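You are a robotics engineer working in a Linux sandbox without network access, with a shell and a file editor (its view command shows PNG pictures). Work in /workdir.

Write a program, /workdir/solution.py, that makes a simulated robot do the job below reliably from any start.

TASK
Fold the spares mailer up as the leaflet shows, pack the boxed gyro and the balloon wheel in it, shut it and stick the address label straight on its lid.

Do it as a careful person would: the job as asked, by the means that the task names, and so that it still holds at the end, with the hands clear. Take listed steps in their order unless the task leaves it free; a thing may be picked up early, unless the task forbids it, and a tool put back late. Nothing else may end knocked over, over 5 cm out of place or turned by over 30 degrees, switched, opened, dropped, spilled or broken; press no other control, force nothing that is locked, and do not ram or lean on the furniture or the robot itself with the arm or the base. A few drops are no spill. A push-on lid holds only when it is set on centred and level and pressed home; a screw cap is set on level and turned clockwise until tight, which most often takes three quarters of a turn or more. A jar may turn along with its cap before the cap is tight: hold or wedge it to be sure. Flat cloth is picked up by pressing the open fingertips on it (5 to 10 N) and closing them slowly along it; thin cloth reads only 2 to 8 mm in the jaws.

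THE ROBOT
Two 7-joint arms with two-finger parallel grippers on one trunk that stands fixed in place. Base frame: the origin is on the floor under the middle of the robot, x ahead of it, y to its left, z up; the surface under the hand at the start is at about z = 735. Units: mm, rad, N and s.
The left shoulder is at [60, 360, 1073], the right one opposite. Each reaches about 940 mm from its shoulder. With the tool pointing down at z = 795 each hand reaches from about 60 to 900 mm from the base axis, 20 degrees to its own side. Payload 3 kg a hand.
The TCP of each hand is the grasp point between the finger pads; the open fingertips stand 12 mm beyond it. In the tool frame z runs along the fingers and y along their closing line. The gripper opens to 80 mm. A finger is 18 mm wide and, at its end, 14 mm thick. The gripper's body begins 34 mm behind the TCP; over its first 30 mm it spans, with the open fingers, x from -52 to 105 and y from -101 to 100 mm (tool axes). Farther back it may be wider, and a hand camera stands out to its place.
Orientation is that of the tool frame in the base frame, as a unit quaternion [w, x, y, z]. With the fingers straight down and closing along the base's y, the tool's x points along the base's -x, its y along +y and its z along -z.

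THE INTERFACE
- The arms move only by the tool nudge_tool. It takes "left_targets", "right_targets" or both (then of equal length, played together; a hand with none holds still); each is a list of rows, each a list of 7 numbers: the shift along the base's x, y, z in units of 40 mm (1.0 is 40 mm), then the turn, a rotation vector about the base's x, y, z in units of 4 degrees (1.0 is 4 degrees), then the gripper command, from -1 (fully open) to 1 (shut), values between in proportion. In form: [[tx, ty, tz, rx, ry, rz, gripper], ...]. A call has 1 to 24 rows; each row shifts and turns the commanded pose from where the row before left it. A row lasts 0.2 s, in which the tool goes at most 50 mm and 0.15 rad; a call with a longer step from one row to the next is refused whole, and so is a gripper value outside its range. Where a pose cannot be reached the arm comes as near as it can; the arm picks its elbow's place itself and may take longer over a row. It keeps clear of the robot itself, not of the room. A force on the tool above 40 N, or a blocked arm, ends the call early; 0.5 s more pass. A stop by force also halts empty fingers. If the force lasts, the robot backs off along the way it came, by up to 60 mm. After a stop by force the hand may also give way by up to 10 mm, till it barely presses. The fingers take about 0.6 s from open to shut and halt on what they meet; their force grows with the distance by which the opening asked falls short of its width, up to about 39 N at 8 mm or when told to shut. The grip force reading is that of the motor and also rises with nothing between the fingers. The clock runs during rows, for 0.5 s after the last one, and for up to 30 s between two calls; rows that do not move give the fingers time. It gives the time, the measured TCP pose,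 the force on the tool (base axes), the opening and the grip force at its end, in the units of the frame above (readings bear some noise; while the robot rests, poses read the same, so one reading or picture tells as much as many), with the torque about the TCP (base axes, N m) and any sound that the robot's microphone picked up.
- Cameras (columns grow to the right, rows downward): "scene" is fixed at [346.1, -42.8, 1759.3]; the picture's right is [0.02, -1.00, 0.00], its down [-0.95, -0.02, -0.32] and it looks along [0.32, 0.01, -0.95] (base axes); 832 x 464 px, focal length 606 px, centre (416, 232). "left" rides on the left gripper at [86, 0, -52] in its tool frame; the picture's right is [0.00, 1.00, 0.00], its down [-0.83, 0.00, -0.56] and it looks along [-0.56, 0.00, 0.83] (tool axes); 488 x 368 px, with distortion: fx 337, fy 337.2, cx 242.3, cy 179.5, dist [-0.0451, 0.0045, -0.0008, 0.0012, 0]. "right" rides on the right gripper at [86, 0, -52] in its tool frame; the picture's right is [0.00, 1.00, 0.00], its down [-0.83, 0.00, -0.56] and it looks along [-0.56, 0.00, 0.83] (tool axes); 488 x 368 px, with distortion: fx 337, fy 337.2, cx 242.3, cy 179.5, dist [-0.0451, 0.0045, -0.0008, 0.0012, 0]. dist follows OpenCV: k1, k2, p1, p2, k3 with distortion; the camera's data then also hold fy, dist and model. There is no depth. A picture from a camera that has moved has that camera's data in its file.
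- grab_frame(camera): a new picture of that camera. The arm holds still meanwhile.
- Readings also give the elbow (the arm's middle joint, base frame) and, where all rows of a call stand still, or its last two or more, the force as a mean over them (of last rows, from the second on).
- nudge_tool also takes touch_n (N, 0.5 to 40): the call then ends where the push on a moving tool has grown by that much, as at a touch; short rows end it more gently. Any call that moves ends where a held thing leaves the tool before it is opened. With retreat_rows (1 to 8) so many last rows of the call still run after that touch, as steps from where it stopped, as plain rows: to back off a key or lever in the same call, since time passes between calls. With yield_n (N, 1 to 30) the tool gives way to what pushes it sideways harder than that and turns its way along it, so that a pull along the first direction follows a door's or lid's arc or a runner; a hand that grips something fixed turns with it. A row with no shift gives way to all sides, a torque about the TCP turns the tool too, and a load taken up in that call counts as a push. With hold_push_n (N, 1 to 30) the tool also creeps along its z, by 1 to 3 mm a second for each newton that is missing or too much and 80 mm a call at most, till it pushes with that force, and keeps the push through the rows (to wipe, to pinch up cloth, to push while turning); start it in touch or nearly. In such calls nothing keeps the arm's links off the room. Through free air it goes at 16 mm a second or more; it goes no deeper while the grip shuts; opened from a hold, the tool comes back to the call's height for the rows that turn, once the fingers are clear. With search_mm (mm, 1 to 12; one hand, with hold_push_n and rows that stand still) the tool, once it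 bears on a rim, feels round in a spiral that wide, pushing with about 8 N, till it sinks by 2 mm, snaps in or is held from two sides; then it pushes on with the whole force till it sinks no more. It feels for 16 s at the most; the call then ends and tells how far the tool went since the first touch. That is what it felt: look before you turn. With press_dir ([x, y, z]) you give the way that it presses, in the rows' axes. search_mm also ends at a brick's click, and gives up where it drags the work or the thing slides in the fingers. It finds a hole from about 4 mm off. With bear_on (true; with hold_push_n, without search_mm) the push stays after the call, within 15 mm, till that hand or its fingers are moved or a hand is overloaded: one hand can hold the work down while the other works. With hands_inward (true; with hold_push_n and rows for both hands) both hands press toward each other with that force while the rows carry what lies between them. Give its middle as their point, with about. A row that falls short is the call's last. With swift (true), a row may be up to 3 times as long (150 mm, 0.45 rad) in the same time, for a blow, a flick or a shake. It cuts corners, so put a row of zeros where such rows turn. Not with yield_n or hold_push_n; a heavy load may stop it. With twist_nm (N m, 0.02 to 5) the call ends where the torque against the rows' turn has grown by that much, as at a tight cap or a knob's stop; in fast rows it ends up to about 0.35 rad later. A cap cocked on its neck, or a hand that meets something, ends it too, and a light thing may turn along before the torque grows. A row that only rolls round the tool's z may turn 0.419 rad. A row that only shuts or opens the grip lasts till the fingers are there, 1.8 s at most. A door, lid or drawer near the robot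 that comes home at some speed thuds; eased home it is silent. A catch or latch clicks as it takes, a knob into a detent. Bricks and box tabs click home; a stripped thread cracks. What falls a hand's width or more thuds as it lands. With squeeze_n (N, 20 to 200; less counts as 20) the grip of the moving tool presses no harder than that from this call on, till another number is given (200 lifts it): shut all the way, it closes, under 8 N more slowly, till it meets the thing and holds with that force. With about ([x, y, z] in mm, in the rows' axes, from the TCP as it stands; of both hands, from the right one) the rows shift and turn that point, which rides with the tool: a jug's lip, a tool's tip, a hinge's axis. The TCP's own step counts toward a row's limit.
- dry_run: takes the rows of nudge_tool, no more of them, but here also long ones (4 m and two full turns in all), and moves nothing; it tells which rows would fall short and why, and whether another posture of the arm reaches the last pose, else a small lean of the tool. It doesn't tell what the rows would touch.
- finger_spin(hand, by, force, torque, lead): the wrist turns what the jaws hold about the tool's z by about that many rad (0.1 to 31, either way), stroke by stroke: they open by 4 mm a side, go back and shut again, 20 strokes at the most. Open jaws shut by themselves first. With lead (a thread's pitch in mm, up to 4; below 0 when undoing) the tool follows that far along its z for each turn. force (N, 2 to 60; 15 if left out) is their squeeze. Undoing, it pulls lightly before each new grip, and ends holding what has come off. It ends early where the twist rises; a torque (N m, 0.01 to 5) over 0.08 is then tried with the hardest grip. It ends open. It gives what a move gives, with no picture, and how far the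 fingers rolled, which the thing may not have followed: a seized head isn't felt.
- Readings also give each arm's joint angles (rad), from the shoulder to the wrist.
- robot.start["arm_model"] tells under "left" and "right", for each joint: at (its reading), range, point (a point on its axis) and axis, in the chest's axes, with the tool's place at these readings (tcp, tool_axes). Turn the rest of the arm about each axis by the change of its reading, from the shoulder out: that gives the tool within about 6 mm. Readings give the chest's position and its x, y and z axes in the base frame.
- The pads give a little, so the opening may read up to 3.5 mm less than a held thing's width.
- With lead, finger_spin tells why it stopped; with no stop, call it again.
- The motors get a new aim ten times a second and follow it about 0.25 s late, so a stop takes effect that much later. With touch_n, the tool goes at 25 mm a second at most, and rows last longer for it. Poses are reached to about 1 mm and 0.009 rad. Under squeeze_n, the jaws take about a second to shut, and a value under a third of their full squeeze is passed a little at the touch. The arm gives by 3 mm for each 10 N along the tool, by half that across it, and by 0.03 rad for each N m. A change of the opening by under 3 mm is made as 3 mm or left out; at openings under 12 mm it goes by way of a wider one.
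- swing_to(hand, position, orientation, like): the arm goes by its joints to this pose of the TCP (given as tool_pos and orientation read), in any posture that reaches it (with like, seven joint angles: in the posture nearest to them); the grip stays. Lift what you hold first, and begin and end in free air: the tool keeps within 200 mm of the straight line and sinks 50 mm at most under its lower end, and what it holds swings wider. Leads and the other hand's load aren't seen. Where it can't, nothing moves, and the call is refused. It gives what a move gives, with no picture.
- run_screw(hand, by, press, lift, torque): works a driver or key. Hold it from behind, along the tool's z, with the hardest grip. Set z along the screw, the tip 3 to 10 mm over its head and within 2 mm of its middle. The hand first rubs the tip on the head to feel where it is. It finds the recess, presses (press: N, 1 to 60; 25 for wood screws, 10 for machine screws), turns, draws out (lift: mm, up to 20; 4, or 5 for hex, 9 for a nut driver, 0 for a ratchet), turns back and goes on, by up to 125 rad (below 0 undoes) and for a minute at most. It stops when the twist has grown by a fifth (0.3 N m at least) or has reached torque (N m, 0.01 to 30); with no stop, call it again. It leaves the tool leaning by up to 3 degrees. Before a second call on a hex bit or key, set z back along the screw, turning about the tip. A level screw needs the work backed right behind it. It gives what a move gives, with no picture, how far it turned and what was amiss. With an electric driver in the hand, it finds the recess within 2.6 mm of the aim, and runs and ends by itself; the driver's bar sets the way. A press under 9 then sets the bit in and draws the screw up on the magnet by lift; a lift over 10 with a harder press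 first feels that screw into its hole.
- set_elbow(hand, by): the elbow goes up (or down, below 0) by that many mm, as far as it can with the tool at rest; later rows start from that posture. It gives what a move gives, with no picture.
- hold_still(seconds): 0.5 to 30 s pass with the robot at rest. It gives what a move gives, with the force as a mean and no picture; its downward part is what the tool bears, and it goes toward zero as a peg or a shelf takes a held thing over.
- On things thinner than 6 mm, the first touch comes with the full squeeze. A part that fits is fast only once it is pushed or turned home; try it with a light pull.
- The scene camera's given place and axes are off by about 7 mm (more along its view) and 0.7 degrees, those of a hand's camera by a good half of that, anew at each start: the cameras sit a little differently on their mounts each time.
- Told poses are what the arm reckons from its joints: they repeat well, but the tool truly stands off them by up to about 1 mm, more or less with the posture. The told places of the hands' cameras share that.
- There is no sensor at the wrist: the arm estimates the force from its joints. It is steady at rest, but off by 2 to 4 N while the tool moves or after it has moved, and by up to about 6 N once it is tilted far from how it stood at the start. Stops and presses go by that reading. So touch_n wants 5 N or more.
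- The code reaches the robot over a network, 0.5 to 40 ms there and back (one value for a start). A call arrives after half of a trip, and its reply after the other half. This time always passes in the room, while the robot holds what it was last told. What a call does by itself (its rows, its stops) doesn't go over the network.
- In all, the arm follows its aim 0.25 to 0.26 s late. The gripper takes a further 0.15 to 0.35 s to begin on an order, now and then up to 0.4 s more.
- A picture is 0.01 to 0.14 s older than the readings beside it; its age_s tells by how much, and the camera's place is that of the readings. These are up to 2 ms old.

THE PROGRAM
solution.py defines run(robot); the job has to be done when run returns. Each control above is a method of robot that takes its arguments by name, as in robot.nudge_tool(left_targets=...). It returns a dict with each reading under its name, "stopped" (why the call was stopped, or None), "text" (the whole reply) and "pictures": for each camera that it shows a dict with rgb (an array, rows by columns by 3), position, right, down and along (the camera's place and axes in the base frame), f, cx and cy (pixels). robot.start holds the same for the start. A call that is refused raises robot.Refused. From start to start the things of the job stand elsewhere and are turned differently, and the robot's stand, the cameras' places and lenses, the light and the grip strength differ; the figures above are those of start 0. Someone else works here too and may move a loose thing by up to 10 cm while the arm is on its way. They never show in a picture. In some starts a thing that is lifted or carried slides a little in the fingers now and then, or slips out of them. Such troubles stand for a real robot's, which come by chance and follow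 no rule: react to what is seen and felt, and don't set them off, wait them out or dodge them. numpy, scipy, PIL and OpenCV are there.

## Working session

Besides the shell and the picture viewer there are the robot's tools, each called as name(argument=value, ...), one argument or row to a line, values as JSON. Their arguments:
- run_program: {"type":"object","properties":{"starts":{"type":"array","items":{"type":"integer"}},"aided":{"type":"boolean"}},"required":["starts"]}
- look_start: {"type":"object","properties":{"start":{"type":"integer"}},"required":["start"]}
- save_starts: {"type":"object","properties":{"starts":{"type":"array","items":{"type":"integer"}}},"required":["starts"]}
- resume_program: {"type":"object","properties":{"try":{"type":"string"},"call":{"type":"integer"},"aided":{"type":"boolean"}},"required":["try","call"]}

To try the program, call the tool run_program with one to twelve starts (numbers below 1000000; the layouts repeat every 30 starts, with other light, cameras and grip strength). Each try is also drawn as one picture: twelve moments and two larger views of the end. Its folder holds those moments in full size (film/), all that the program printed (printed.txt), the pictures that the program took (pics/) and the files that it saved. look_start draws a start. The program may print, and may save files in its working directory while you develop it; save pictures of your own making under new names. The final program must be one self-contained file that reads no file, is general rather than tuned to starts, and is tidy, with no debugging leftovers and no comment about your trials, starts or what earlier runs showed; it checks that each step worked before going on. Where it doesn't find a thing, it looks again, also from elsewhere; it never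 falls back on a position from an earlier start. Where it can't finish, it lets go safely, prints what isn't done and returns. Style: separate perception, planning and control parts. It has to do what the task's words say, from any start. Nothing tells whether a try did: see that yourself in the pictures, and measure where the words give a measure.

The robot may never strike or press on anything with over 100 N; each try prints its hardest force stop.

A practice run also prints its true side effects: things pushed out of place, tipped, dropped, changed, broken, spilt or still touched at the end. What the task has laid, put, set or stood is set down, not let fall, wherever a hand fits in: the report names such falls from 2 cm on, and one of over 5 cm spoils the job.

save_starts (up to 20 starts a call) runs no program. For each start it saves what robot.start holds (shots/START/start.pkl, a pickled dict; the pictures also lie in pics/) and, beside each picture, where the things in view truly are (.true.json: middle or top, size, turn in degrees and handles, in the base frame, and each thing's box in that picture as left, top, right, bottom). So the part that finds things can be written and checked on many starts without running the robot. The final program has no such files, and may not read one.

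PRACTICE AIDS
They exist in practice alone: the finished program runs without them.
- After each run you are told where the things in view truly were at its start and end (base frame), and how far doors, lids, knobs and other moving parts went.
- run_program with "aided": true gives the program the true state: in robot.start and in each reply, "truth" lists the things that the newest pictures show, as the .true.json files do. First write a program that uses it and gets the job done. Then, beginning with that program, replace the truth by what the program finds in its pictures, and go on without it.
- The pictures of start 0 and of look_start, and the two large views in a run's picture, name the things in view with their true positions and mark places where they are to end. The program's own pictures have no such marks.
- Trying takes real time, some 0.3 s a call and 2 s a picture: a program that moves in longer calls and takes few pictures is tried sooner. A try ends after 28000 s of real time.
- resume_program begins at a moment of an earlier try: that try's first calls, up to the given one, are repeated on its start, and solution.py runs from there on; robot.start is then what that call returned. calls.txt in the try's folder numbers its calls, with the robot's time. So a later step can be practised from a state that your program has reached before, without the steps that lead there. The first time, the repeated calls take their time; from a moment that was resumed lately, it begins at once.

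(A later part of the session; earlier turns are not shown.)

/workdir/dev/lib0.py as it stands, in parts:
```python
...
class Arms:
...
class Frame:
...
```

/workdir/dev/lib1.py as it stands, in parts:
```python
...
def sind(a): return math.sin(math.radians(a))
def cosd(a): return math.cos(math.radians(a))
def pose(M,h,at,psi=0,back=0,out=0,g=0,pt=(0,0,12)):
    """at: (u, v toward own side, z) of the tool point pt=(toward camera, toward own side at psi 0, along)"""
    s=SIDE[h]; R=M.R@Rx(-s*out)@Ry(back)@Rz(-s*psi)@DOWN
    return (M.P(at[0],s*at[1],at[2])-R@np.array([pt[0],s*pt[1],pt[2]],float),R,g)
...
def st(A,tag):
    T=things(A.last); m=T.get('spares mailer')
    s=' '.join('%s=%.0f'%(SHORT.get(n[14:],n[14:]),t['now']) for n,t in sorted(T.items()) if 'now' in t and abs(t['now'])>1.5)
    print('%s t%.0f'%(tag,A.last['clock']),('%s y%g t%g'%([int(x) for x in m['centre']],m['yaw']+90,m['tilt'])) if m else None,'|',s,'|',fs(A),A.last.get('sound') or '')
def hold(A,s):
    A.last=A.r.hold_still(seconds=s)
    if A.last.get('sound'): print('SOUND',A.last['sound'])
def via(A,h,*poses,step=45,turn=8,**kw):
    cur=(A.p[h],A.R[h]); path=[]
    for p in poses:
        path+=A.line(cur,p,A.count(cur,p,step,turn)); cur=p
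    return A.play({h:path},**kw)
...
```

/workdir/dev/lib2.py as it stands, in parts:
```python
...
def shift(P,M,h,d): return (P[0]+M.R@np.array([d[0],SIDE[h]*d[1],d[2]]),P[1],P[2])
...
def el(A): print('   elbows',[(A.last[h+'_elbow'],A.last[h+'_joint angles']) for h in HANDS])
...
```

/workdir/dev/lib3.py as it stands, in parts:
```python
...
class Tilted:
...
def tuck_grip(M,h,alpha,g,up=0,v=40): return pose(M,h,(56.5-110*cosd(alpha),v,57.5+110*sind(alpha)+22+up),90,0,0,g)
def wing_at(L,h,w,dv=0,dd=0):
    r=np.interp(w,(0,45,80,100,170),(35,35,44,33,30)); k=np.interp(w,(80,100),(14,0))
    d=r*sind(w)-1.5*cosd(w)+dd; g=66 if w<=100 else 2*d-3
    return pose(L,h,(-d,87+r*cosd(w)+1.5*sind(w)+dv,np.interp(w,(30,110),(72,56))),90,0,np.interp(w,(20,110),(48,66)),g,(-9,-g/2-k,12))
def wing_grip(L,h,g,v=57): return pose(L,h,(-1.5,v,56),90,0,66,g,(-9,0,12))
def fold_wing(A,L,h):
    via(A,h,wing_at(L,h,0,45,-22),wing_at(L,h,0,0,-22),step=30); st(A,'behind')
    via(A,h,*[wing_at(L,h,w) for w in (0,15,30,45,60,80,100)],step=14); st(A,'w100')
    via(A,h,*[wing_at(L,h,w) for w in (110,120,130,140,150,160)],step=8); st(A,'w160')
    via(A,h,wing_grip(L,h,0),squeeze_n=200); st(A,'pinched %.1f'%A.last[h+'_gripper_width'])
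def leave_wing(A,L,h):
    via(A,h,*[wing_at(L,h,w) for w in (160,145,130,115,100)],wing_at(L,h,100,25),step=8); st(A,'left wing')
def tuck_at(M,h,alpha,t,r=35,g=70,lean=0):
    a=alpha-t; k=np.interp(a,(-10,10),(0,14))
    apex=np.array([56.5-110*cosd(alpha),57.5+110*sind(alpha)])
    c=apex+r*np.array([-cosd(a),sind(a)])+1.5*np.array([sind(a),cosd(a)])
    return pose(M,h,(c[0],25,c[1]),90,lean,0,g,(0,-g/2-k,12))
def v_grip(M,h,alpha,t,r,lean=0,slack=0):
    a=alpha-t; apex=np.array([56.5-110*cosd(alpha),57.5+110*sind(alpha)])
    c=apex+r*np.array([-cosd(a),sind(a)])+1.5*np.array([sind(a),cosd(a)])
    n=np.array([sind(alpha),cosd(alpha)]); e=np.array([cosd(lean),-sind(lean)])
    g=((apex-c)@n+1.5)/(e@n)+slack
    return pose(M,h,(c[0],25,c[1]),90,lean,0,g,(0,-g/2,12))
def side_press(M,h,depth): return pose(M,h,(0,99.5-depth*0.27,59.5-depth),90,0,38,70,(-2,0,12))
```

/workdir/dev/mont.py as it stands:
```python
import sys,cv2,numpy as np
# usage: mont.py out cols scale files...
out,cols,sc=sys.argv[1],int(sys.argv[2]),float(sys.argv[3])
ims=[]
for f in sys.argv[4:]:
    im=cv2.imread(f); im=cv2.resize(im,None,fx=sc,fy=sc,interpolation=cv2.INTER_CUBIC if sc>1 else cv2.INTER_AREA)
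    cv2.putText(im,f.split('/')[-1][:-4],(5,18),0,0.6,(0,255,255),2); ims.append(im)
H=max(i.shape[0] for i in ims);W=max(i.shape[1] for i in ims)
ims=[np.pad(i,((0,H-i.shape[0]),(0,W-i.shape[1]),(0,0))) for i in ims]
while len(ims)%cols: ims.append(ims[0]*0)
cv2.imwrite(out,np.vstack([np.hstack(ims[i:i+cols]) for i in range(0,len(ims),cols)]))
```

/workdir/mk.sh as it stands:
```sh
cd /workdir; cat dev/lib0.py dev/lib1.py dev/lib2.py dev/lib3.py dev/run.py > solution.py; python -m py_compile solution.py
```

resume_program(
  try="runs/051_start0",
  call=139,
  aided=true,
)

```text
start 0: the program ran to its end; ended at 341 s after 30 calls; force stops 0; side effects: pc box lid is still touched; pc box flap is still touched; pc box left dust is still touched; picture: runs/052_start0/film.png
truly, at the start (base frame, mm): spares mailer middle [619.0, -6.0, 748.0], turned -90.0 degrees; boxed gyro middle [763.0, 316.0, 755.0], turned 56.0 degrees; spares mailer inside top [623.0, -6.0, 750.0], turned -90.0 degrees; balloon wheel middle [590.0, 272.0, 755.0], turned -167.0 degrees; address label middle [707.0, -350.0, 822.0], turned -90.0 degrees; spares mailer right front ear middle [535.0, -126.0, 748.0], turned to -0.0 degrees (shut 90.0, open 0.0); spares mailer right wall top middle [620.0, -166.0, 748.0], turned to -0.0 degrees (shut 90.0, open 0.0); spares mailer right outer wall middle [620.0, -134.0, 748.0], turned to 0.0 degrees (shut 90.0, open 0.0); spares mailer right inner wall middle [620.0, -198.0, 748.0], turned to -0.0 degrees (shut 90.0, open 0.0); spares mailer right back ear middle [704.0, -125.0, 748.0], turned to 0.0 degrees (shut 90.0, open 0.0); spares mailer front wall middle [533.0, -7.0, 748.0], turned to 0.0 degrees (shut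 90.0, open 0.0); spares mailer back wall middle [704.0, -5.0, 748.0], turned to -0.0 degrees (shut 90.0, open 0.0); spares mailer left inner wall middle [617.0, 186.0, 748.0], turned to -0.0 degrees (shut 90.0, open 0.0); black project board middle [702.0, -5.0, 741.0], turned -90.0 degrees; spares mailer left front ear middle [533.0, 113.0, 748.0], turned to -0.0 degrees (shut 90.0, open 0.0); spares mailer left wall top middle [617.0, 154.0, 748.0], turned to -0.0 degrees (shut 90.0, open 0.0)
truly, at the end (base frame, mm): spares mailer middle [593.0, -22.0, 750.0], turned -94.0 degrees; boxed gyro middle [587.0, -58.0, 760.0], turned 177.0 degrees; spares mailer inside top [597.0, -22.0, 751.0], turned -94.0 degrees; balloon wheel middle [594.0, 14.0, 760.0], turned -170.0 degrees; address label middle [707.0, -350.0, 822.0], turned -90.0 degrees; spares mailer left lid wing middle [654.0, 41.0, 864.0], turned to 172.0 degrees (shut 90.0, open 0.0); spares mailer tuck flap middle [658.0, -25.0, 943.0], turned to 5.0 degrees (shut 90.0, open 0.0); spares mailer lid middle [653.0, -25.0, 863.0], turned to -7.4 degrees (shut 90.0, open 0.0); spares mailer left wall top middle [599.0, 73.0, 808.0], turned to 87.9 degrees (shut 90.0, open 0.0); spares mailer left inner wall middle [599.0, 70.0, 779.0], turned to 91.4 degrees (shut 90.0, open 0.0); spares mailer left outer wall middle [599.0, 77.0, 779.0], turned to 89.5 degrees (shut 90.0, open 0.0); spares mailer right lid wing middle [646.0, -133.0, 864.0], turned to 1.1 degrees (shut 90.0, open 0.0); spares mailer back wall middle [649.0, -25.0, 780.0], turned to 91.1 degrees (shut 90.0, open 0.0); spares mailer left front ear middle [568.0, 75.0, 776.0], turned to 89.5 degrees (shut 90.0, open 0.0); black project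 board middle [702.0, -5.0, 741.0], turned -90.0 degrees; spares mailer front wall middle [537.0, -18.0, 777.0], turned to 90.6 degrees (shut 90.0, open 0.0)
truly, parts that move: spares mailer right front ear turns from 90 (shut) to 0 (open) degrees: -0 at the start, -0 to -0 on the way, -0 at the end; spares mailer right wall top turns from 90 (shut) to 0 (open) degrees: -0 at the start, -0 to 89.4 on the way, 89.4 at the end; spares mailer right outer wall turns from 90 (shut) to 0 (open) degrees: 0 at the start, 0 to 89.5 on the way, 89.5 at the end; spares mailer right inner wall turns from 90 (shut) to 0 (open) degrees: -0 at the start, -0 to 89.9 on the way, 89.9 at the end; spares mailer right back ear turns from 90 (shut) to 0 (open) degrees: 0 at the start, 0 to 0 on the way, 0 at the end; spares mailer front wall turns from 90 (shut) to 0 (open) degrees: 0 at the start, 0 to 91.2 on the way, 90.6 at the end; spares mailer back wall turns from 90 (shut) to 0 (open) degrees: -0 at the start, -0 to 91.2 on the way, 91.1 at the end; spares mailer left inner wall turns from 90 (shut) to 0 (open) degrees: -0 at the start, -0 to 109 on the way, 91.4 at the end
left F t291 [592, -20, 748] y-4 t0 | B=91 F=91 LFe=90 Li=91 Lo=90 Lt=88 lid=-23 Rt=89 | l F[0, 1, 0] e[0, 0, 0] r F[-1, 0, 0] e[-1, -1, -4] 
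boxed gyro 44.3 17.8
down 44.3 t309 [592, -20, 748] y-4 t0 | B=91 F=91 LFe=90 Li=91 Lo=90 Lt=88 lid=-23 Ro=90 Rt=89 | l F[0, -1, 1] e[0, 0, 0] r F[-1, -1, 1] e[-1, -2, -4] 
{'name': 'boxed gyro', 'centre': [588.0, -57.0, 758.0], 'size': [75.0, 45.0, 17.0], 'yaw': 176.0, 'tilt': 0, 'foot_top_z': [750.0, 767.0]}
balloon wheel 49.7 17.2
down 49.7 t324 [592, -20, 748] y-4 t0 | B=91 F=91 LFe=90 Li=91 Lo=90 Lt=88 lid=-23 Ro=90 Rt=89 | l F[0, -1, 0] e[0, 1, 0] r F[0, 0, 1] e[-1, -2, -4] 
{'name': 'balloon wheel', 'centre': [595.0, 15.0, 758.0], 'size': [52.0, 52.0, 17.0], 'yaw': -171.0, 'tilt': 0, 'foot_top_z': [750.0, 767.0]}
packed t327 [592, -20, 748] y-4 t0 | B=91 F=91 LFe=90 Li=91 Lo=90 Lt=88 lid=-23 | l F[-1, -2, 0] e[0, 0, -1] r F[0, 0, 1] e[0, -2, -4] 
tuck 2.5 t333 [600, -21, 748] y-4 t0 | B=90 Li=91 Lo=90 Lt=88 lid=-18 Ri=90 Ro=90 Rt=89 tuck flap=17 | l F[2, 1, 0] e[-1, 0, -1] r F[-1, 0, 4] e[0, -1, -2] 
upright t334 [589, -20, 750] y-4 t1 | B=91 Li=91 Lo=90 Lt=88 lid=-10 Ri=90 Ro=90 Rt=89 tuck flap=7 | l F[1, 0, 0] e[-1, 0, -1] r F[0, -1, 0] e[-1, -1, -4] 
   elbows [([341.1, 334.1, 1237.8], [0.087, 0.785, 0.019, 1.504, 0.942, 1.131, -2.042]), ([325.9, -395.2, 1259.0], [-0.408, 0.829, 1.094, 1.684, -0.792, 1.147, -0.593])]
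behind t336 [588, -20, 750] y-4 t1 | B=91 Li=91 Lo=90 Lt=88 lid=-10 Ri=90 Rt=89 tuck flap=7 | l F[1, 1, 1] e[0, 0, 0] r F[0, 0, 0] e[-1, -1, -4] 
w100 t338 [583, -24, 750] y-3 t1 | B=91 LFe=90 Li=91 Lw=98 Lo=90 Lt=88 lid=-12 Rt=89 tuck flap=9 | l F[2, 3, 0] e[-1, 0, 0] r F[0, -3, 0] e[0, -2, -4] 
w160 t340 [592, -21, 750] y-4 t1 | B=91 F=91 LFe=90 Li=91 Lw=154 Lo=90 Lt=88 lid=-8 tuck flap=6 | l F[0, 3, -1] e[-1, 0, 0] r F[0, -2, 0] e[0, -2, -4] 
pinched 5.8 t341 [593, -22, 750] y-4 t1 | B=91 F=91 LFe=90 Li=91 Lw=172 Lo=90 Lt=88 lid=-7 tuck flap=5 | l F[0, 3, 1] e[-1, 1, 0] r F[1, -2, 1] e[0, -2, -4] 
   elbows [([331.1, 321.0, 1252.0], [0.082, 0.742, 0.206, 1.749, 1.29, 1.066, -2.292]), ([325.9, -395.2, 1259.0], [-0.408, 0.829, 1.094, 1.682, -0.792, 1.147, -0.599])]
```

View /workdir/runs/052_start0/film.png

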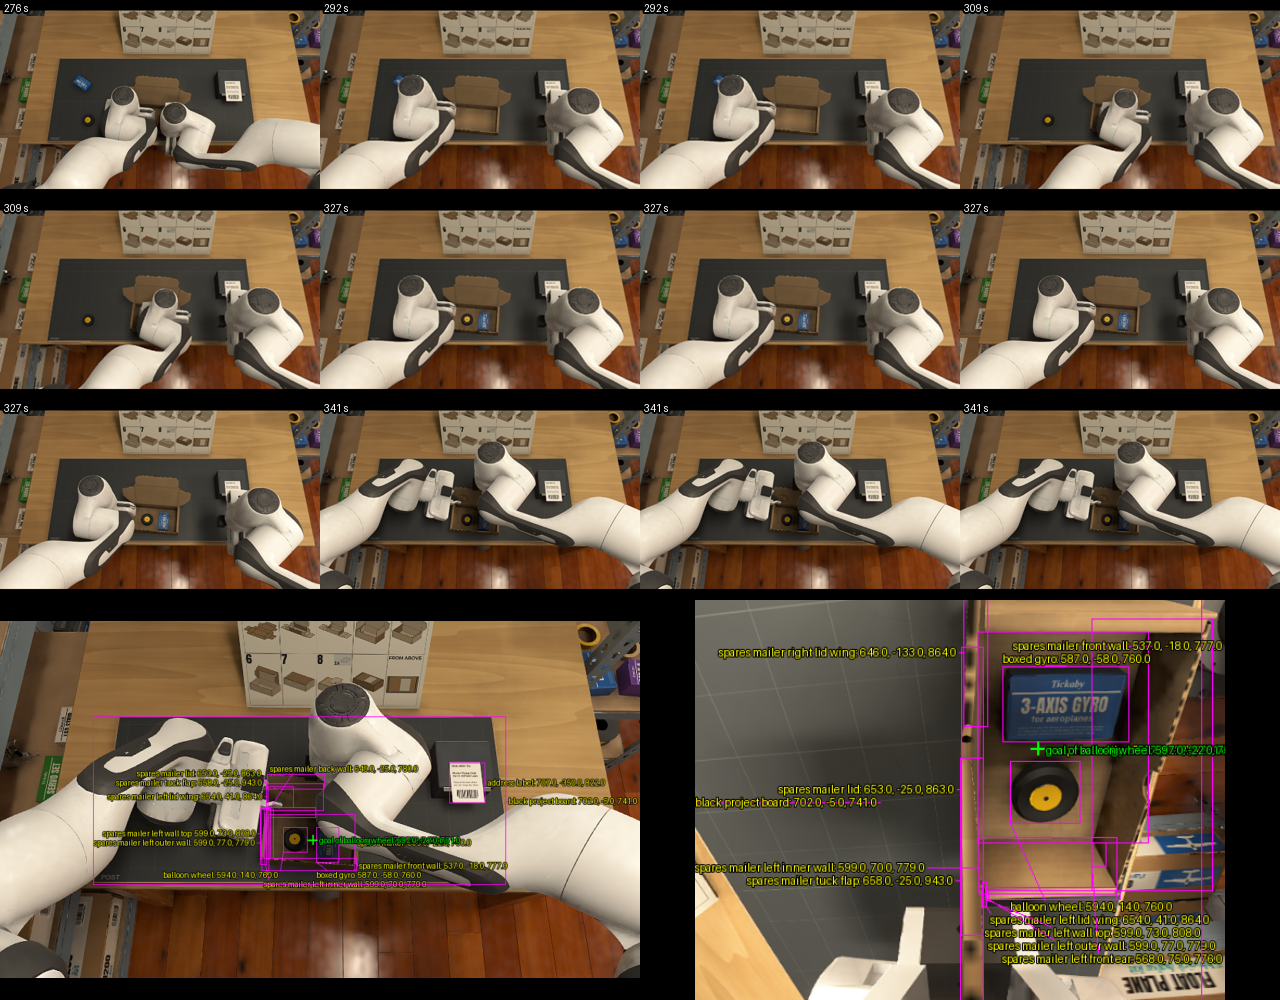

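```bash
cd /workdir && tail -12 runs/052_start0/calls.txt | tr '\n' ';'
```

```text
158 324.7 s nudge_tool;159 326.7 s nudge_tool;160 326.8 s grab_frame;161 330.1 s nudge_tool;162 331.2 s nudge_tool;163 332.8 s nudge_tool;164 334.5 s nudge_tool;165 335.6 s nudge_tool;166 338.2 s nudge_tool;167 339.9 s nudge_tool;168 340.6 s nudge_tool;169 340.6 s grab_frame;
```

```bash
cd /workdir && cat > dev/run.py <<'EOF'
def run(robot):
    A=Arms(robot); M=Frame((592,-20.5),-4)
    H2='right'; H1='left'; A.g[H1]=A.g[H2]=0; al=95; L=Tilted(M,al)
    try:
        via(A,H2,tuck_grip(M,H2,al,60)); via(A,H1,shift(wing_grip(L,H1,0),L,H1,(0,0,-6)),step=2); st(A,'down')
        via(A,H2,tuck_grip(M,H2,al,60,50),pose(M,H2,(70,170,235),90,0,20,66),wing_at(L,H2,0,65,-22)); el(A)
        fold_wing(A,L,H2); hold(A,5); leave_wing(A,L,H2)
        via(A,H2,wing_at(L,H2,100,70),pose(M,H2,(75,150,240),90,0,15,70),shift(tuck_at(M,H2,al,0),M,H2,(15,40,45)),shift(tuck_at(M,H2,al,0),M,H2,(15,0,0))); st(A,'behind tuck'); el(A)
        via(A,H2,*[tuck_at(M,H2,al,t) for t in (0,20,40,60,75,90,105,112)],step=12); st(A,'t112')
        via(A,H2,*[v_grip(M,H2,al,112,35,0,s) for s in (30,22,14,6,2)],step=6); st(A,'V')
        leave_wing(A,L,H1)
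        via(A,H1,wing_at(L,H1,100,45),side_press(M,H1,-35),side_press(M,H1,-8),step=25); via(A,H1,side_press(M,H1,9),step=1.8); st(A,'side'); el(A)
        for a,r,ln in ((85,35,-2),(75,35,-5),(65,35,-10),(55,35,-15),(47,35,-18),(40,35,-20),(34,34,-21),(29,33,-22),(25,30,-22),(21,27,-22)):
            via(A,H2,v_grip(M,H2,a,112,r,ln),step=8); st(A,'a%d'%a)
        robot.grab_frame(camera=H2)
    except RuntimeError as e: st(A,'ERR')
EOF
sh mk.sh
```

```text
(no output)
```

resume_program(
  try="runs/052_start0",
  call=168,
  aided=true,
)

```text
start 0: the program ran to its end; ended at 390 s after 26 calls; force stops 0; side effects: pc box lid is still touched; pc box flap is still touched; pc box left side is still touched; pc box left roll is still touched; picture: runs/053_start0/film.png
truly, at the start (base frame, mm): spares mailer middle [619.0, -6.0, 748.0], turned -90.0 degrees; boxed gyro middle [763.0, 316.0, 755.0], turned 56.0 degrees; spares mailer inside top [623.0, -6.0, 750.0], turned -90.0 degrees; balloon wheel middle [590.0, 272.0, 755.0], turned -167.0 degrees; address label middle [707.0, -350.0, 822.0], turned -90.0 degrees; spares mailer right front ear middle [535.0, -126.0, 748.0], turned to -0.0 degrees (shut 90.0, open 0.0); spares mailer right wall top middle [620.0, -166.0, 748.0], turned to -0.0 degrees (shut 90.0, open 0.0); spares mailer right outer wall middle [620.0, -134.0, 748.0], turned to 0.0 degrees (shut 90.0, open 0.0); spares mailer right inner wall middle [620.0, -198.0, 748.0], turned to -0.0 degrees (shut 90.0, open 0.0); spares mailer right back ear middle [704.0, -125.0, 748.0], turned to 0.0 degrees (shut 90.0, open 0.0); spares mailer front wall middle [533.0, -7.0, 748.0], turned to 0.0 degrees (shut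 90.0, open 0.0); spares mailer back wall middle [704.0, -5.0, 748.0], turned to -0.0 degrees (shut 90.0, open 0.0); spares mailer left inner wall middle [617.0, 186.0, 748.0], turned to -0.0 degrees (shut 90.0, open 0.0); black project board middle [702.0, -5.0, 741.0], turned -90.0 degrees; spares mailer left front ear middle [533.0, 113.0, 748.0], turned to -0.0 degrees (shut 90.0, open 0.0); spares mailer left wall top middle [617.0, 154.0, 748.0], turned to -0.0 degrees (shut 90.0, open 0.0)
truly, at the end (base frame, mm): spares mailer middle [598.0, -25.0, 748.0], turned -91.0 degrees; boxed gyro middle [590.0, -61.0, 758.0], turned 179.0 degrees; address label middle [708.0, -350.0, 822.0], turned -90.0 degrees; spares mailer left wall top middle [600.0, 69.0, 807.0], turned to 87.7 degrees (shut 90.0, open 0.0); spares mailer tuck flap middle [544.0, -24.0, 822.0], turned to 95.7 degrees (shut 90.0, open 0.0); spares mailer left outer wall middle [600.0, 73.0, 778.0], turned to 90.4 degrees (shut 90.0, open 0.0); spares mailer left inner wall middle [600.0, 66.0, 778.0], turned to 91.6 degrees (shut 90.0, open 0.0); spares mailer lid middle [602.0, -25.0, 827.0], turned to 67.2 degrees (shut 90.0, open 0.0); spares mailer left front ear middle [569.0, 70.0, 776.0], turned to 90.0 degrees (shut 90.0, open 0.0); spares mailer front wall middle [542.0, -24.0, 777.0], turned to 91.3 degrees (shut 90.0, open 0.0); spares mailer right lid wing middle [591.0, -108.0, 808.0], turned to 101.4 degrees (shut 90.0, open 0.0); spares mailer right wall top middle [596.0, -120.0, 807.0], turned to 89.3 degrees (shut 90.0, open 0.0); spares mailer right front ear middle [565.0, -119.0, 776.0], turned to 89.5 degrees (shut 90.0, open 0.0); spares mailer right outer wall middle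 [595.0, -124.0, 778.0], turned to 89.5 degrees (shut 90.0, open 0.0); spares mailer back wall middle [654.0, -26.0, 778.0], turned to 91.3 degrees (shut 90.0, open 0.0); black project board middle [702.0, -5.0, 741.0], turned -90.0 degrees
truly, parts that move: spares mailer right front ear turns from 90 (shut) to 0 (open) degrees: -0 at the start, -0 to 89.5 on the way, 89.5 at the end; spares mailer right wall top turns from 90 (shut) to 0 (open) degrees: -0 at the start, -0 to 89.4 on the way, 89.3 at the end; spares mailer right outer wall turns from 90 (shut) to 0 (open) degrees: 0 at the start, 0 to 89.5 on the way, 89.5 at the end; spares mailer right inner wall turns from 90 (shut) to 0 (open) degrees: -0 at the start, -0 to -0 on the way, -0 at the end; spares mailer right back ear turns from 90 (shut) to 0 (open) degrees: 0 at the start, 0 to 0 on the way, 0 at the end; spares mailer front wall turns from 90 (shut) to 0 (open) degrees: 0 at the start, 0 to 91.3 on the way, 91.3 at the end; spares mailer back wall turns from 90 (shut) to 0 (open) degrees: -0 at the start, -0 to 91.3 on the way, 91.3 at the end; spares mailer left inner wall turns from 90 (shut) to 0 (open) degrees: -0 at the start, -0 to 91.6 on the way, 91.6 at the end
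04, -0.721, 1.271, -0.73])]
t112 t369 [595, -24, 749] y-2 t0 | B=91 LFe=90 Li=92 Lw=172 Lo=90 Lt=88 lid=-5 Rw=102 Rt=89 tuck flap=107 | l F[-2, 2, 12] e[0, -2, 5] r F[0, -1, 4] e[0, 2, 3] 
V t370 [597, -25, 748] y-1 t0 | B=91 LFe=90 Li=92 Lw=172 Lo=90 Lt=88 lid=-5 Rw=102 Rt=89 tuck flap=107 | l F[-4, 2, 12] e[-1, -1, 4] r F[4, 0, 5] e[1, 1, 3] 
left wing t374 [597, -25, 748] y-1 t0 | B=91 LFe=90 Li=92 Lw=104 Lo=90 Lt=88 lid=-4 Rw=102 Rt=89 tuck flap=107 | l F[1, -1, 1] e[0, 0, 0] r F[-1, -1, 4] e[0, 1, 2] 
side t378 [597, -25, 749] y-1 t0 | B=91 F=90 LFe=90 Li=92 Lw=104 Lo=90 Lt=88 lid=-3 Rw=102 Rt=89 tuck flap=108 | l F[-4, 3, 16] e[1, 0, 7] r F[-1, -2, 2] e[-1, 1, 1] 
   elbows [([289.3, 288.0, 1295.1], [0.264, 0.571, 0.12, 2.03, 1.122, 0.63, -2.244]), ([323.9, -373.1, 1264.9], [-0.311, 0.78, 0.976, 1.723, -0.737, 1.054, -0.578])]
a85 t379 [597, -25, 749] y-1 t0 | B=91 F=90 LFe=90 Li=92 Lw=104 Lo=90 Lt=88 lid=7 Rw=102 Rt=89 tuck flap=106 | l F[-3, 2, 14] e[1, 0, 7] r F[0, 0, 3] e[0, 1, 2] 
a75 t380 [597, -25, 749] y-1 t0 | B=91 F=90 LFe=90 Li=92 Lw=103 Lo=90 Lt=88 lid=17 Rw=102 Rt=89 tuck flap=105 | l F[-3, 3, 16] e[1, 0, 7] r F[-1, -1, 4] e[0, 1, 2] 
a65 t381 [597, -25, 748] y-1 t0 | B=91 F=90 LFe=90 Li=92 Lw=103 Lo=90 Lt=88 lid=27 Rw=102 Rt=89 tuck flap=104 | l F[-2, 2, 14] e[1, 0, 7] r F[0, -1, 3] e[-1, 1, 2] 
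a55 t383 [597, -25, 748] y-1 t0 | B=91 F=90 LFe=90 Li=92 Lw=103 Lo=90 Lt=88 lid=36 Rw=101 Rt=89 tuck flap=103 | l F[-2, 2, 15] e[1, 0, 7] r F[1, -2, 3] e[-1, 0, 1] 
a47 t384 [597, -25, 748] y-1 t0 | B=91 F=90 LFe=90 Li=92 Lw=103 Lo=90 Lt=88 lid=45 Rw=101 Rt=89 tuck flap=102 | l F[-2, 2, 16] e[2, 0, 7] r F[-1, -1, 4] e[-1, 1, 1] 
a40 t385 [597, -25, 748] y-1 t0 | F=90 LFe=90 Li=92 Lw=103 Lo=90 Lt=88 lid=51 Rw=101 Ro=90 Rt=89 tuck flap=101 | l F[-1, 2, 14] e[2, 0, 7] r F[-1, -1, 2] e[-1, 1, 2] 
a34 t386 [597, -25, 748] y-1 t0 | F=90 LFe=90 Li=92 Lw=103 Lo=90 Lt=88 lid=57 Rw=101 Ro=90 Rt=89 tuck flap=100 | l F[-2, 3, 16] e[2, 0, 7] r F[-3, -2, 4] e[-1, 1, 2] 
a29 t387 [598, -25, 748] y-1 t0 | F=90 LFe=90 Li=92 Lw=103 Lo=90 Lt=88 lid=62 Rw=101 Ro=90 Rt=89 tuck flap=100 | l F[-1, 2, 15] e[2, 0, 7] r F[-4, -2, 6] e[-1, 1, 2] 
a25 t388 [598, -25, 748] y-1 t0 | F=91 LFe=90 Li=92 Lw=103 Lo=90 Lt=88 lid=64 Rw=101 Ro=90 Rt=89 tuck flap=97 | l F[-1, 2, 14] e[2, 0, 7] r F[-3, -1, 4] e[-1, 1, 2] 
a21 t390 [598, -25, 748] y-1 t0 | F=91 LFe=90 Li=92 Lw=103 Lo=90 Lt=88 lid=67 Rw=101 Ro=90 Rt=89 tuck flap=96 | l F[0, 2, 13] e[2, 0, 7] r F[-3, -3, 6] e[-1, 1, 3]
```

```bash
cd /workdir && head -9 runs/053_start0/printed.txt | cut -c1-220; tail -18 runs/053_start0/calls.txt | tr '\n' ';'; cat > dev/run.py <<'EOF'
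def run(robot):
    A=Arms(robot); M=Frame((597.3,-25),-1)
    H2='right'; H1='left'; A.g[H1]=70; A.g[H2]=37
    try:
        for a,t,r,ln in ((85,110,35,-2),(65,110,35,-10),(47,112,35,-18),(40,114,35,-20),(34,116,34,-21),(29,116,33,-22),(25,116,30,-22),(21,114,27,-22)):
            via(A,H2,v_grip(M,H2,a,t,r,ln),step=8); st(A,'a%d'%a)
        def lid_at(a,s,ln,g): return pose(M,H2,(56.5-s*cosd(a)+1.5*sind(a),25,57.5+s*sind(a)+1.5*cosd(a)),90,ln,0,g,(0,g/2,12))
        via(A,H2,lid_at(21,76,-15,70),step=6); st(A,'open')
        for a in (15,10,5,0,-3):
            via(A,H2,lid_at(a,76,-5,76),step=3); st(A,'a%d'%a)
        hold(A,3); via(A,H2,lid_at(10,76,-5,76),lid_at(30,76,-5,76),step=5); st(A,'released'); hold(A,3); st(A,'rest')
        via(A,H1,side_press(M,H1,-40),step=10); via(A,H2,pose(M,H2,(0,150,200),90,0,0,80)); st(A,'free')
        robot.grab_frame(camera=H2)
    except RuntimeError as e: st(A,'ERR')
EOF
sh mk.sh
```

```text
down t345 [596, -24, 748] y-1 t0 | B=91 F=91 LFe=90 Li=91 Lw=172 Lo=90 Lt=88 lid=-7 tuck flap=5 | l F[1, 3, 11] e[1, -1, 5] r F[0, -1, 1] e[0, 0, 0] 
   elbows [([332.2, 320.9, 1250.2], [0.079, 0.747, 0.215, 1.749, 1.307, 1.056, -2.299]), ([298.9, -578.2, 1118.0], [-0.984, 1.346, 1.25, 1.775, -0.518, 0.815, -1.239])]
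behind t348 [596, -24, 748] y-1 t0 | B=91 LFe=90 Li=91 Lw=172 Lo=90 Lt=88 lid=-7 Rt=89 tuck flap=5 | l F[1, 1, 12] e[1, -1, 5] r F[-1, 1, 1] e[0, 0, 0] 
w100 t351 [595, -24, 748] y-2 t0 | B=91 LFe=90 Li=91 Lw=172 Lo=90 Lt=88 lid=-7 Rw=101 Ro=90 Rt=89 tuck flap=5 | l F[1, 3, 11] e[1, -1, 5] r F[-1, -1, 2] e[0, 0, 0] 
w160 t353 [595, -24, 748] y-2 t0 | B=91 LFe=90 Li=91 Lw=172 Lo=90 Lt=88 lid=-7 Rw=153 Ro=90 Rt=89 tuck flap=5 | l F[1, 4, 11] e[1, -1, 5] r F[0, -2, 0] e[0, 0, 0] 
pinched 6.5 t354 [592, -22, 749] y-4 t0 | B=91 LFe=90 Li=91 Lw=172 Lo=90 Lt=88 lid=-7 Rw=172 Ro=90 Rt=89 tuck flap=5 | l F[-2, 3, 12] e[0, -1, 4] r F[2, -4, 2] e[0, 0, 0] 
left wing t362 [595, -24, 748] y-2 t0 | B=91 LFe=90 Li=91 Lw=172 Lo=90 Lt=88 lid=-7 Rw=102 Ro=90 Rt=89 tuck flap=5 | l F[2, 1, 12] e[1, -2, 4] r F[0, 1, 3] e[-1, 1, 0] 
behind tuck t366 [595, -24, 748] y-2 t0 | B=91 F=91 LFe=90 Li=91 Lw=172 Lo=90 Lt=88 lid=-7 Rw=102 tuck flap=5 | l F[2, 1, 13] e[1, -2, 4] r F[-1, 0, 0] e[0, 0, 1] 
   elbows [([332.2, 320.9, 1250.2], [0.079, 0.747, 0.216, 1.747, 1.306, 1.056, -2.297]), ([346.9, -341.0, 1227.1], [-0.164, 0.909, 0.915, 1.304, -0.721, 1.271, -0.73])]
177 362.2 s nudge_tool;178 365.6 s nudge_tool;179 368.7 s nudge_tool;180 370.2 s nudge_tool;181 373.5 s nudge_tool;182 375.4 s nudge_tool;183 377.9 s nudge_tool;184 379.1 s nudge_tool;185 380.2 s nudge_tool;186 381.3 s nudge_tool;187 383.0 s nudge_tool;188 384.5 s nudge_tool;189 385.4 s nudge_tool;190 386.3 s nudge_tool;191 387.2 s nudge_tool;192 388.4 s nudge_tool;193 389.7 s nudge_tool;194 389.7 s grab_frame;
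```

resume_program(
  try="runs/053_start0",
  call=183,
  aided=true,
)

```text
start 0: the program ran to its end; ended at 407 s after 21 calls; force stops 0; side effects: none; picture: runs/054_start0/film.png
truly, at the start (base frame, mm): spares mailer middle [619.0, -6.0, 748.0], turned -90.0 degrees; boxed gyro middle [763.0, 316.0, 755.0], turned 56.0 degrees; spares mailer inside top [623.0, -6.0, 750.0], turned -90.0 degrees; balloon wheel middle [590.0, 272.0, 755.0], turned -167.0 degrees; address label middle [707.0, -350.0, 822.0], turned -90.0 degrees; spares mailer right front ear middle [535.0, -126.0, 748.0], turned to -0.0 degrees (shut 90.0, open 0.0); spares mailer right wall top middle [620.0, -166.0, 748.0], turned to -0.0 degrees (shut 90.0, open 0.0); spares mailer right outer wall middle [620.0, -134.0, 748.0], turned to 0.0 degrees (shut 90.0, open 0.0); spares mailer right inner wall middle [620.0, -198.0, 748.0], turned to -0.0 degrees (shut 90.0, open 0.0); spares mailer right back ear middle [704.0, -125.0, 748.0], turned to 0.0 degrees (shut 90.0, open 0.0); spares mailer front wall middle [533.0, -7.0, 748.0], turned to 0.0 degrees (shut 90.0, open 0.0); spares mailer back wall middle [704.0, -5.0, 748.0], turned to -0.0 degrees (shut 90.0, open 0.0); spares mailer left inner wall middle [617.0, 186.0, 748.0], turned to -0.0 degrees (shut 90.0, open 0.0); black project board middle [702.0, -5.0, 741.0], turned -90.0 degrees; spares mailer left front ear middle [533.0, 113.0, 748.0], turned to -0.0 degrees (shut 90.0, open 0.0); spares mailer left wall top middle [617.0, 154.0, 748.0], turned to -0.0 degrees (shut 90.0, open 0.0)
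truly, at the end (base frame, mm): address label middle [708.0, -350.0, 822.0], turned -90.0 degrees; spares mailer left wall top middle [598.0, 67.0, 807.0], turned to 87.5 degrees (shut 90.0, open 0.0); spares mailer left outer wall middle [598.0, 70.0, 778.0], turned to 89.5 degrees (shut 90.0, open 0.0); spares mailer left lid wing middle [597.0, 54.0, 784.0], turned to 103.2 degrees (shut 90.0, open 0.0); spares mailer left inner wall middle [598.0, 63.0, 778.0], turned to 91.8 degrees (shut 90.0, open 0.0); spares mailer lid middle [590.0, -28.0, 804.0], turned to 91.3 degrees (shut 90.0, open 0.0); spares mailer tuck flap middle [535.0, -23.0, 776.0], turned to 88.3 degrees (shut 90.0, open 0.0); spares mailer front wall middle [532.0, -23.0, 777.0], turned to 89.3 degrees (shut 90.0, open 0.0); spares mailer back wall middle [645.0, -33.0, 778.0], turned to 91.1 degrees (shut 90.0, open 0.0); spares mailer right wall top middle [580.0, -123.0, 807.0], turned to 89.3 degrees (shut 90.0, open 0.0); black project board middle [702.0, -5.0, 741.0], turned -90.0 degrees; spares mailer right lid wing middle [582.0, -111.0, 783.0], turned to 101.3 degrees (shut 90.0, open 0.0); spares mailer right outer wall middle [580.0, -126.0, 778.0], turned to 89.5 degrees (shut 90.0, open 0.0); spares mailer right inner wall middle [581.0, -119.0, 778.0], turned to 90.0 degrees (shut 90.0, open 0.0); label feeder middle [745.0, -350.0, 784.0], turned -90.0 degrees; mailer leaflet middle [1025.0, -70.0, 868.0], turned -90.0 degrees
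truly, parts that move: spares mailer right front ear turns from 90 (shut) to 0 (open) degrees: -0 at the start, -0 to -0 on the way, -0 at the end; spares mailer right wall top turns from 90 (shut) to 0 (open) degrees: -0 at the start, -0 to 89.4 on the way, 89.3 at the end; spares mailer right outer wall turns from 90 (shut) to 0 (open) degrees: 0 at the start, 0 to 89.5 on the way, 89.5 at the end; spares mailer right inner wall turns from 90 (shut) to 0 (open) degrees: -0 at the start, -0 to 90 on the way, 90 at the end; spares mailer right back ear turns from 90 (shut) to 0 (open) degrees: 0 at the start, 0 to 0 on the way, 0 at the end; spares mailer front wall turns from 90 (shut) to 0 (open) degrees: 0 at the start, 0 to 90.6 on the way, 89.3 at the end; spares mailer back wall turns from 90 (shut) to 0 (open) degrees: -0 at the start, -0 to 91.2 on the way, 91.1 at the end; spares mailer left inner wall turns from 90 (shut) to 0 (open) degrees: -0 at the start, -0 to 91.8 on the way, 91.8 at the end
LFe=90 Li=92 Lw=103 Lo=90 Lt=88 lid=41 Ri=90 Rw=101 Rt=89 tuck flap=114 | l F[-3, 2, 15] e[0, 0, 0] r F[-1, -1, 5] e[0, 0, 0] 
a40 t383 [598, -25, 748] y-1 t0 | F=90 LFe=90 Li=92 Lw=103 Lo=90 Lt=88 lid=48 Ri=90 Rw=101 Rt=89 tuck flap=115 | l F[-2, 2, 14] e[0, 0, 0] r F[-3, -3, 7] e[0, 0, 1] 
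a34 t384 [599, -26, 749] y-1 t0 | F=90 LFe=90 Li=92 Lw=103 Lo=90 Lt=88 lid=56 Ri=90 Rw=101 Rt=89 tuck flap=116 | l F[-1, 2, 14] e[0, 0, 0] r F[-4, -2, 7] e[0, 0, 0] 
a29 t385 [599, -26, 748] y0 t0 | F=90 LFe=90 Li=92 Lw=103 Lo=90 Lt=88 lid=60 Ri=90 Rw=101 Rt=89 tuck flap=112 | l F[-1, 2, 14] e[0, 0, 0] r F[-3, -2, 6] e[0, -1, 0] 
STOPPED stopped in row 1 (right hand): the held thing left the tool; the comma
a25 t387 [601, -26, 748] y0 t0 | F=90 LFe=90 Li=92 Lw=103 Lo=90 Lt=88 lid=65 Ri=90 Rw=101 Rt=89 tuck flap=111 | l F[2, 0, 3] e[0, 0, 0] r F[-2, -2, 3] e[0, 0, 0] 
a21 t388 [601, -26, 748] y0 t0 | F=90 LFe=90 Li=92 Lw=103 Lo=90 Lt=88 lid=68 Ri=90 Rw=101 Rt=89 tuck flap=108 | l F[2, 0, 4] e[0, 0, 0] r F[-1, -2, 3] e[0, 0, 0] 
open t389 [591, -27, 748] y-5 t0 | F=89 LFe=90 Li=92 Lw=103 Lo=90 Lt=88 lid=65 Ri=90 Rw=101 Rt=89 tuck flap=103 | l F[2, 0, 3] e[0, 0, 0] r F[1, -2, 3] e[0, 0, 0] 
a15 t390 [589, -28, 748] y-5 t0 | F=89 LFe=90 Li=92 Lw=103 Lo=90 Lt=88 lid=71 Ri=90 Rw=101 Rt=89 tuck flap=102 | l F[1, 0, 3] e[0, 0, 0] r F[1, -2, 3] e[0, 0, 1] 
a10 t391 [589, -28, 748] y-5 t0 | F=89 LFe=90 Li=92 Lw=103 Lo=90 Lt=88 lid=77 Ri=90 Rw=101 Rt=89 tuck flap=100 | l F[2, 0, 3] e[0, 0, -1] r F[-1, 0, 3] e[0, 0, 0] 
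a5 t392 [589, -28, 748] y-5 t0 | F=89 LFe=90 Li=92 Lw=103 Lo=90 Lt=88 lid=83 Ri=90 Rw=101 Rt=89 tuck flap=96 | l F[1, 0, 3] e[0, 0, -1] r F[-2, -1, 3] e[0, 0, 0] 
a0 t393 [589, -28, 748] y-5 t0 | F=89 LFe=90 Li=92 Lw=103 Lo=90 Lt=88 lid=89 Ri=90 Rw=101 Rt=89 tuck flap=90 | l F[1, 0, 3] e[0, 0, -1] r F[-1, -1, 3] e[0, 0, 0] 
a-3 t394 [589, -28, 748] y-5 t0 | F=89 LFe=90 Li=92 Lw=103 Lo=90 Lt=88 lid=91 Ri=90 Rw=101 Rt=89 tuck flap=88 | l F[2, 0, 2] e[0, 0, -1] r F[-3, -2, 7] e[0, 0, 2] 
released t400 [589, -28, 748] y-5 t0 | F=89 LFe=90 Li=92 Lw=103 Lo=90 Lt=88 lid=91 Ri=90 Rw=101 Rt=89 tuck flap=88 | l F[1, 0, 2] e[0, 0, -1] r F[1, -1, 1] e[0, 0, 0] 
rest t404 [589, -28, 748] y-5 t0 | F=89 LFe=90 Li=92 Lw=103 Lo=90 Lt=88 lid=91 Ri=90 Rw=101 Rt=89 tuck flap=88 | l F[1, 0, 2] e[0, 0, -1] r F[0, -1, 1] e[0, 0, 0] 
free t407 [589, -28, 748] y-5 t0 | B=91 F=89 LFe=90 Li=92 Lw=103 Lo=90 Lt=88 lid=91 Rt=89 tuck flap=88 | l F[1, 1, 0] e[1, 0, -1] r F[-2, 0, 0] e[-1, 0, 0]
```

View /workdir/runs/054_start0/film.png

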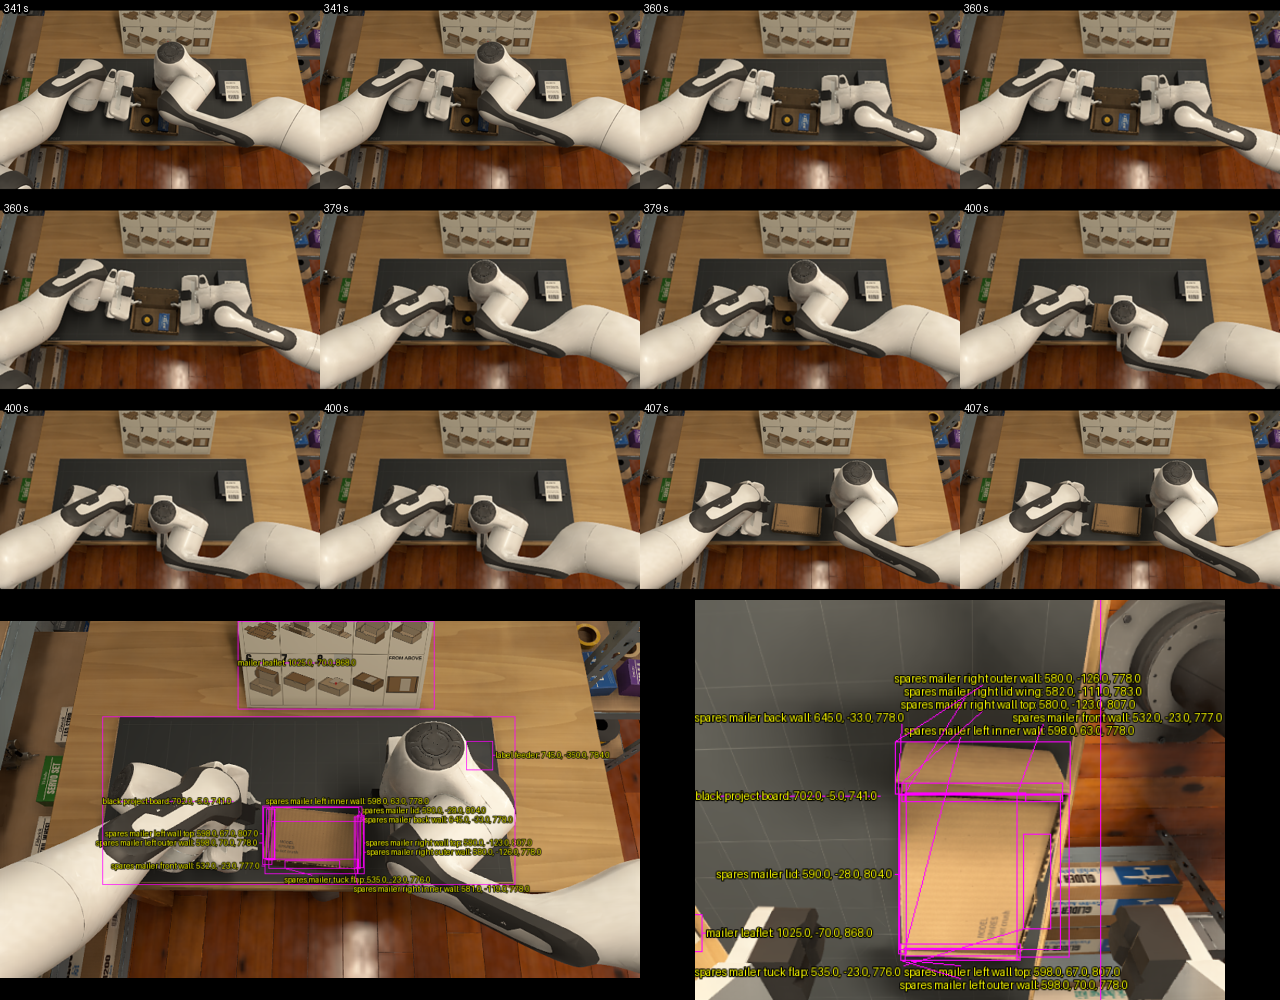

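```bash
cd /workdir
python dev/mont.py tmp/a.png 2 1.3 runs/006_start4/pics/028_right.png runs/006_start4/pics/032_right.png runs/006_start4/pics/034_right.png runs/006_start4/pics/039_right.png
```

```text
(no output)
```

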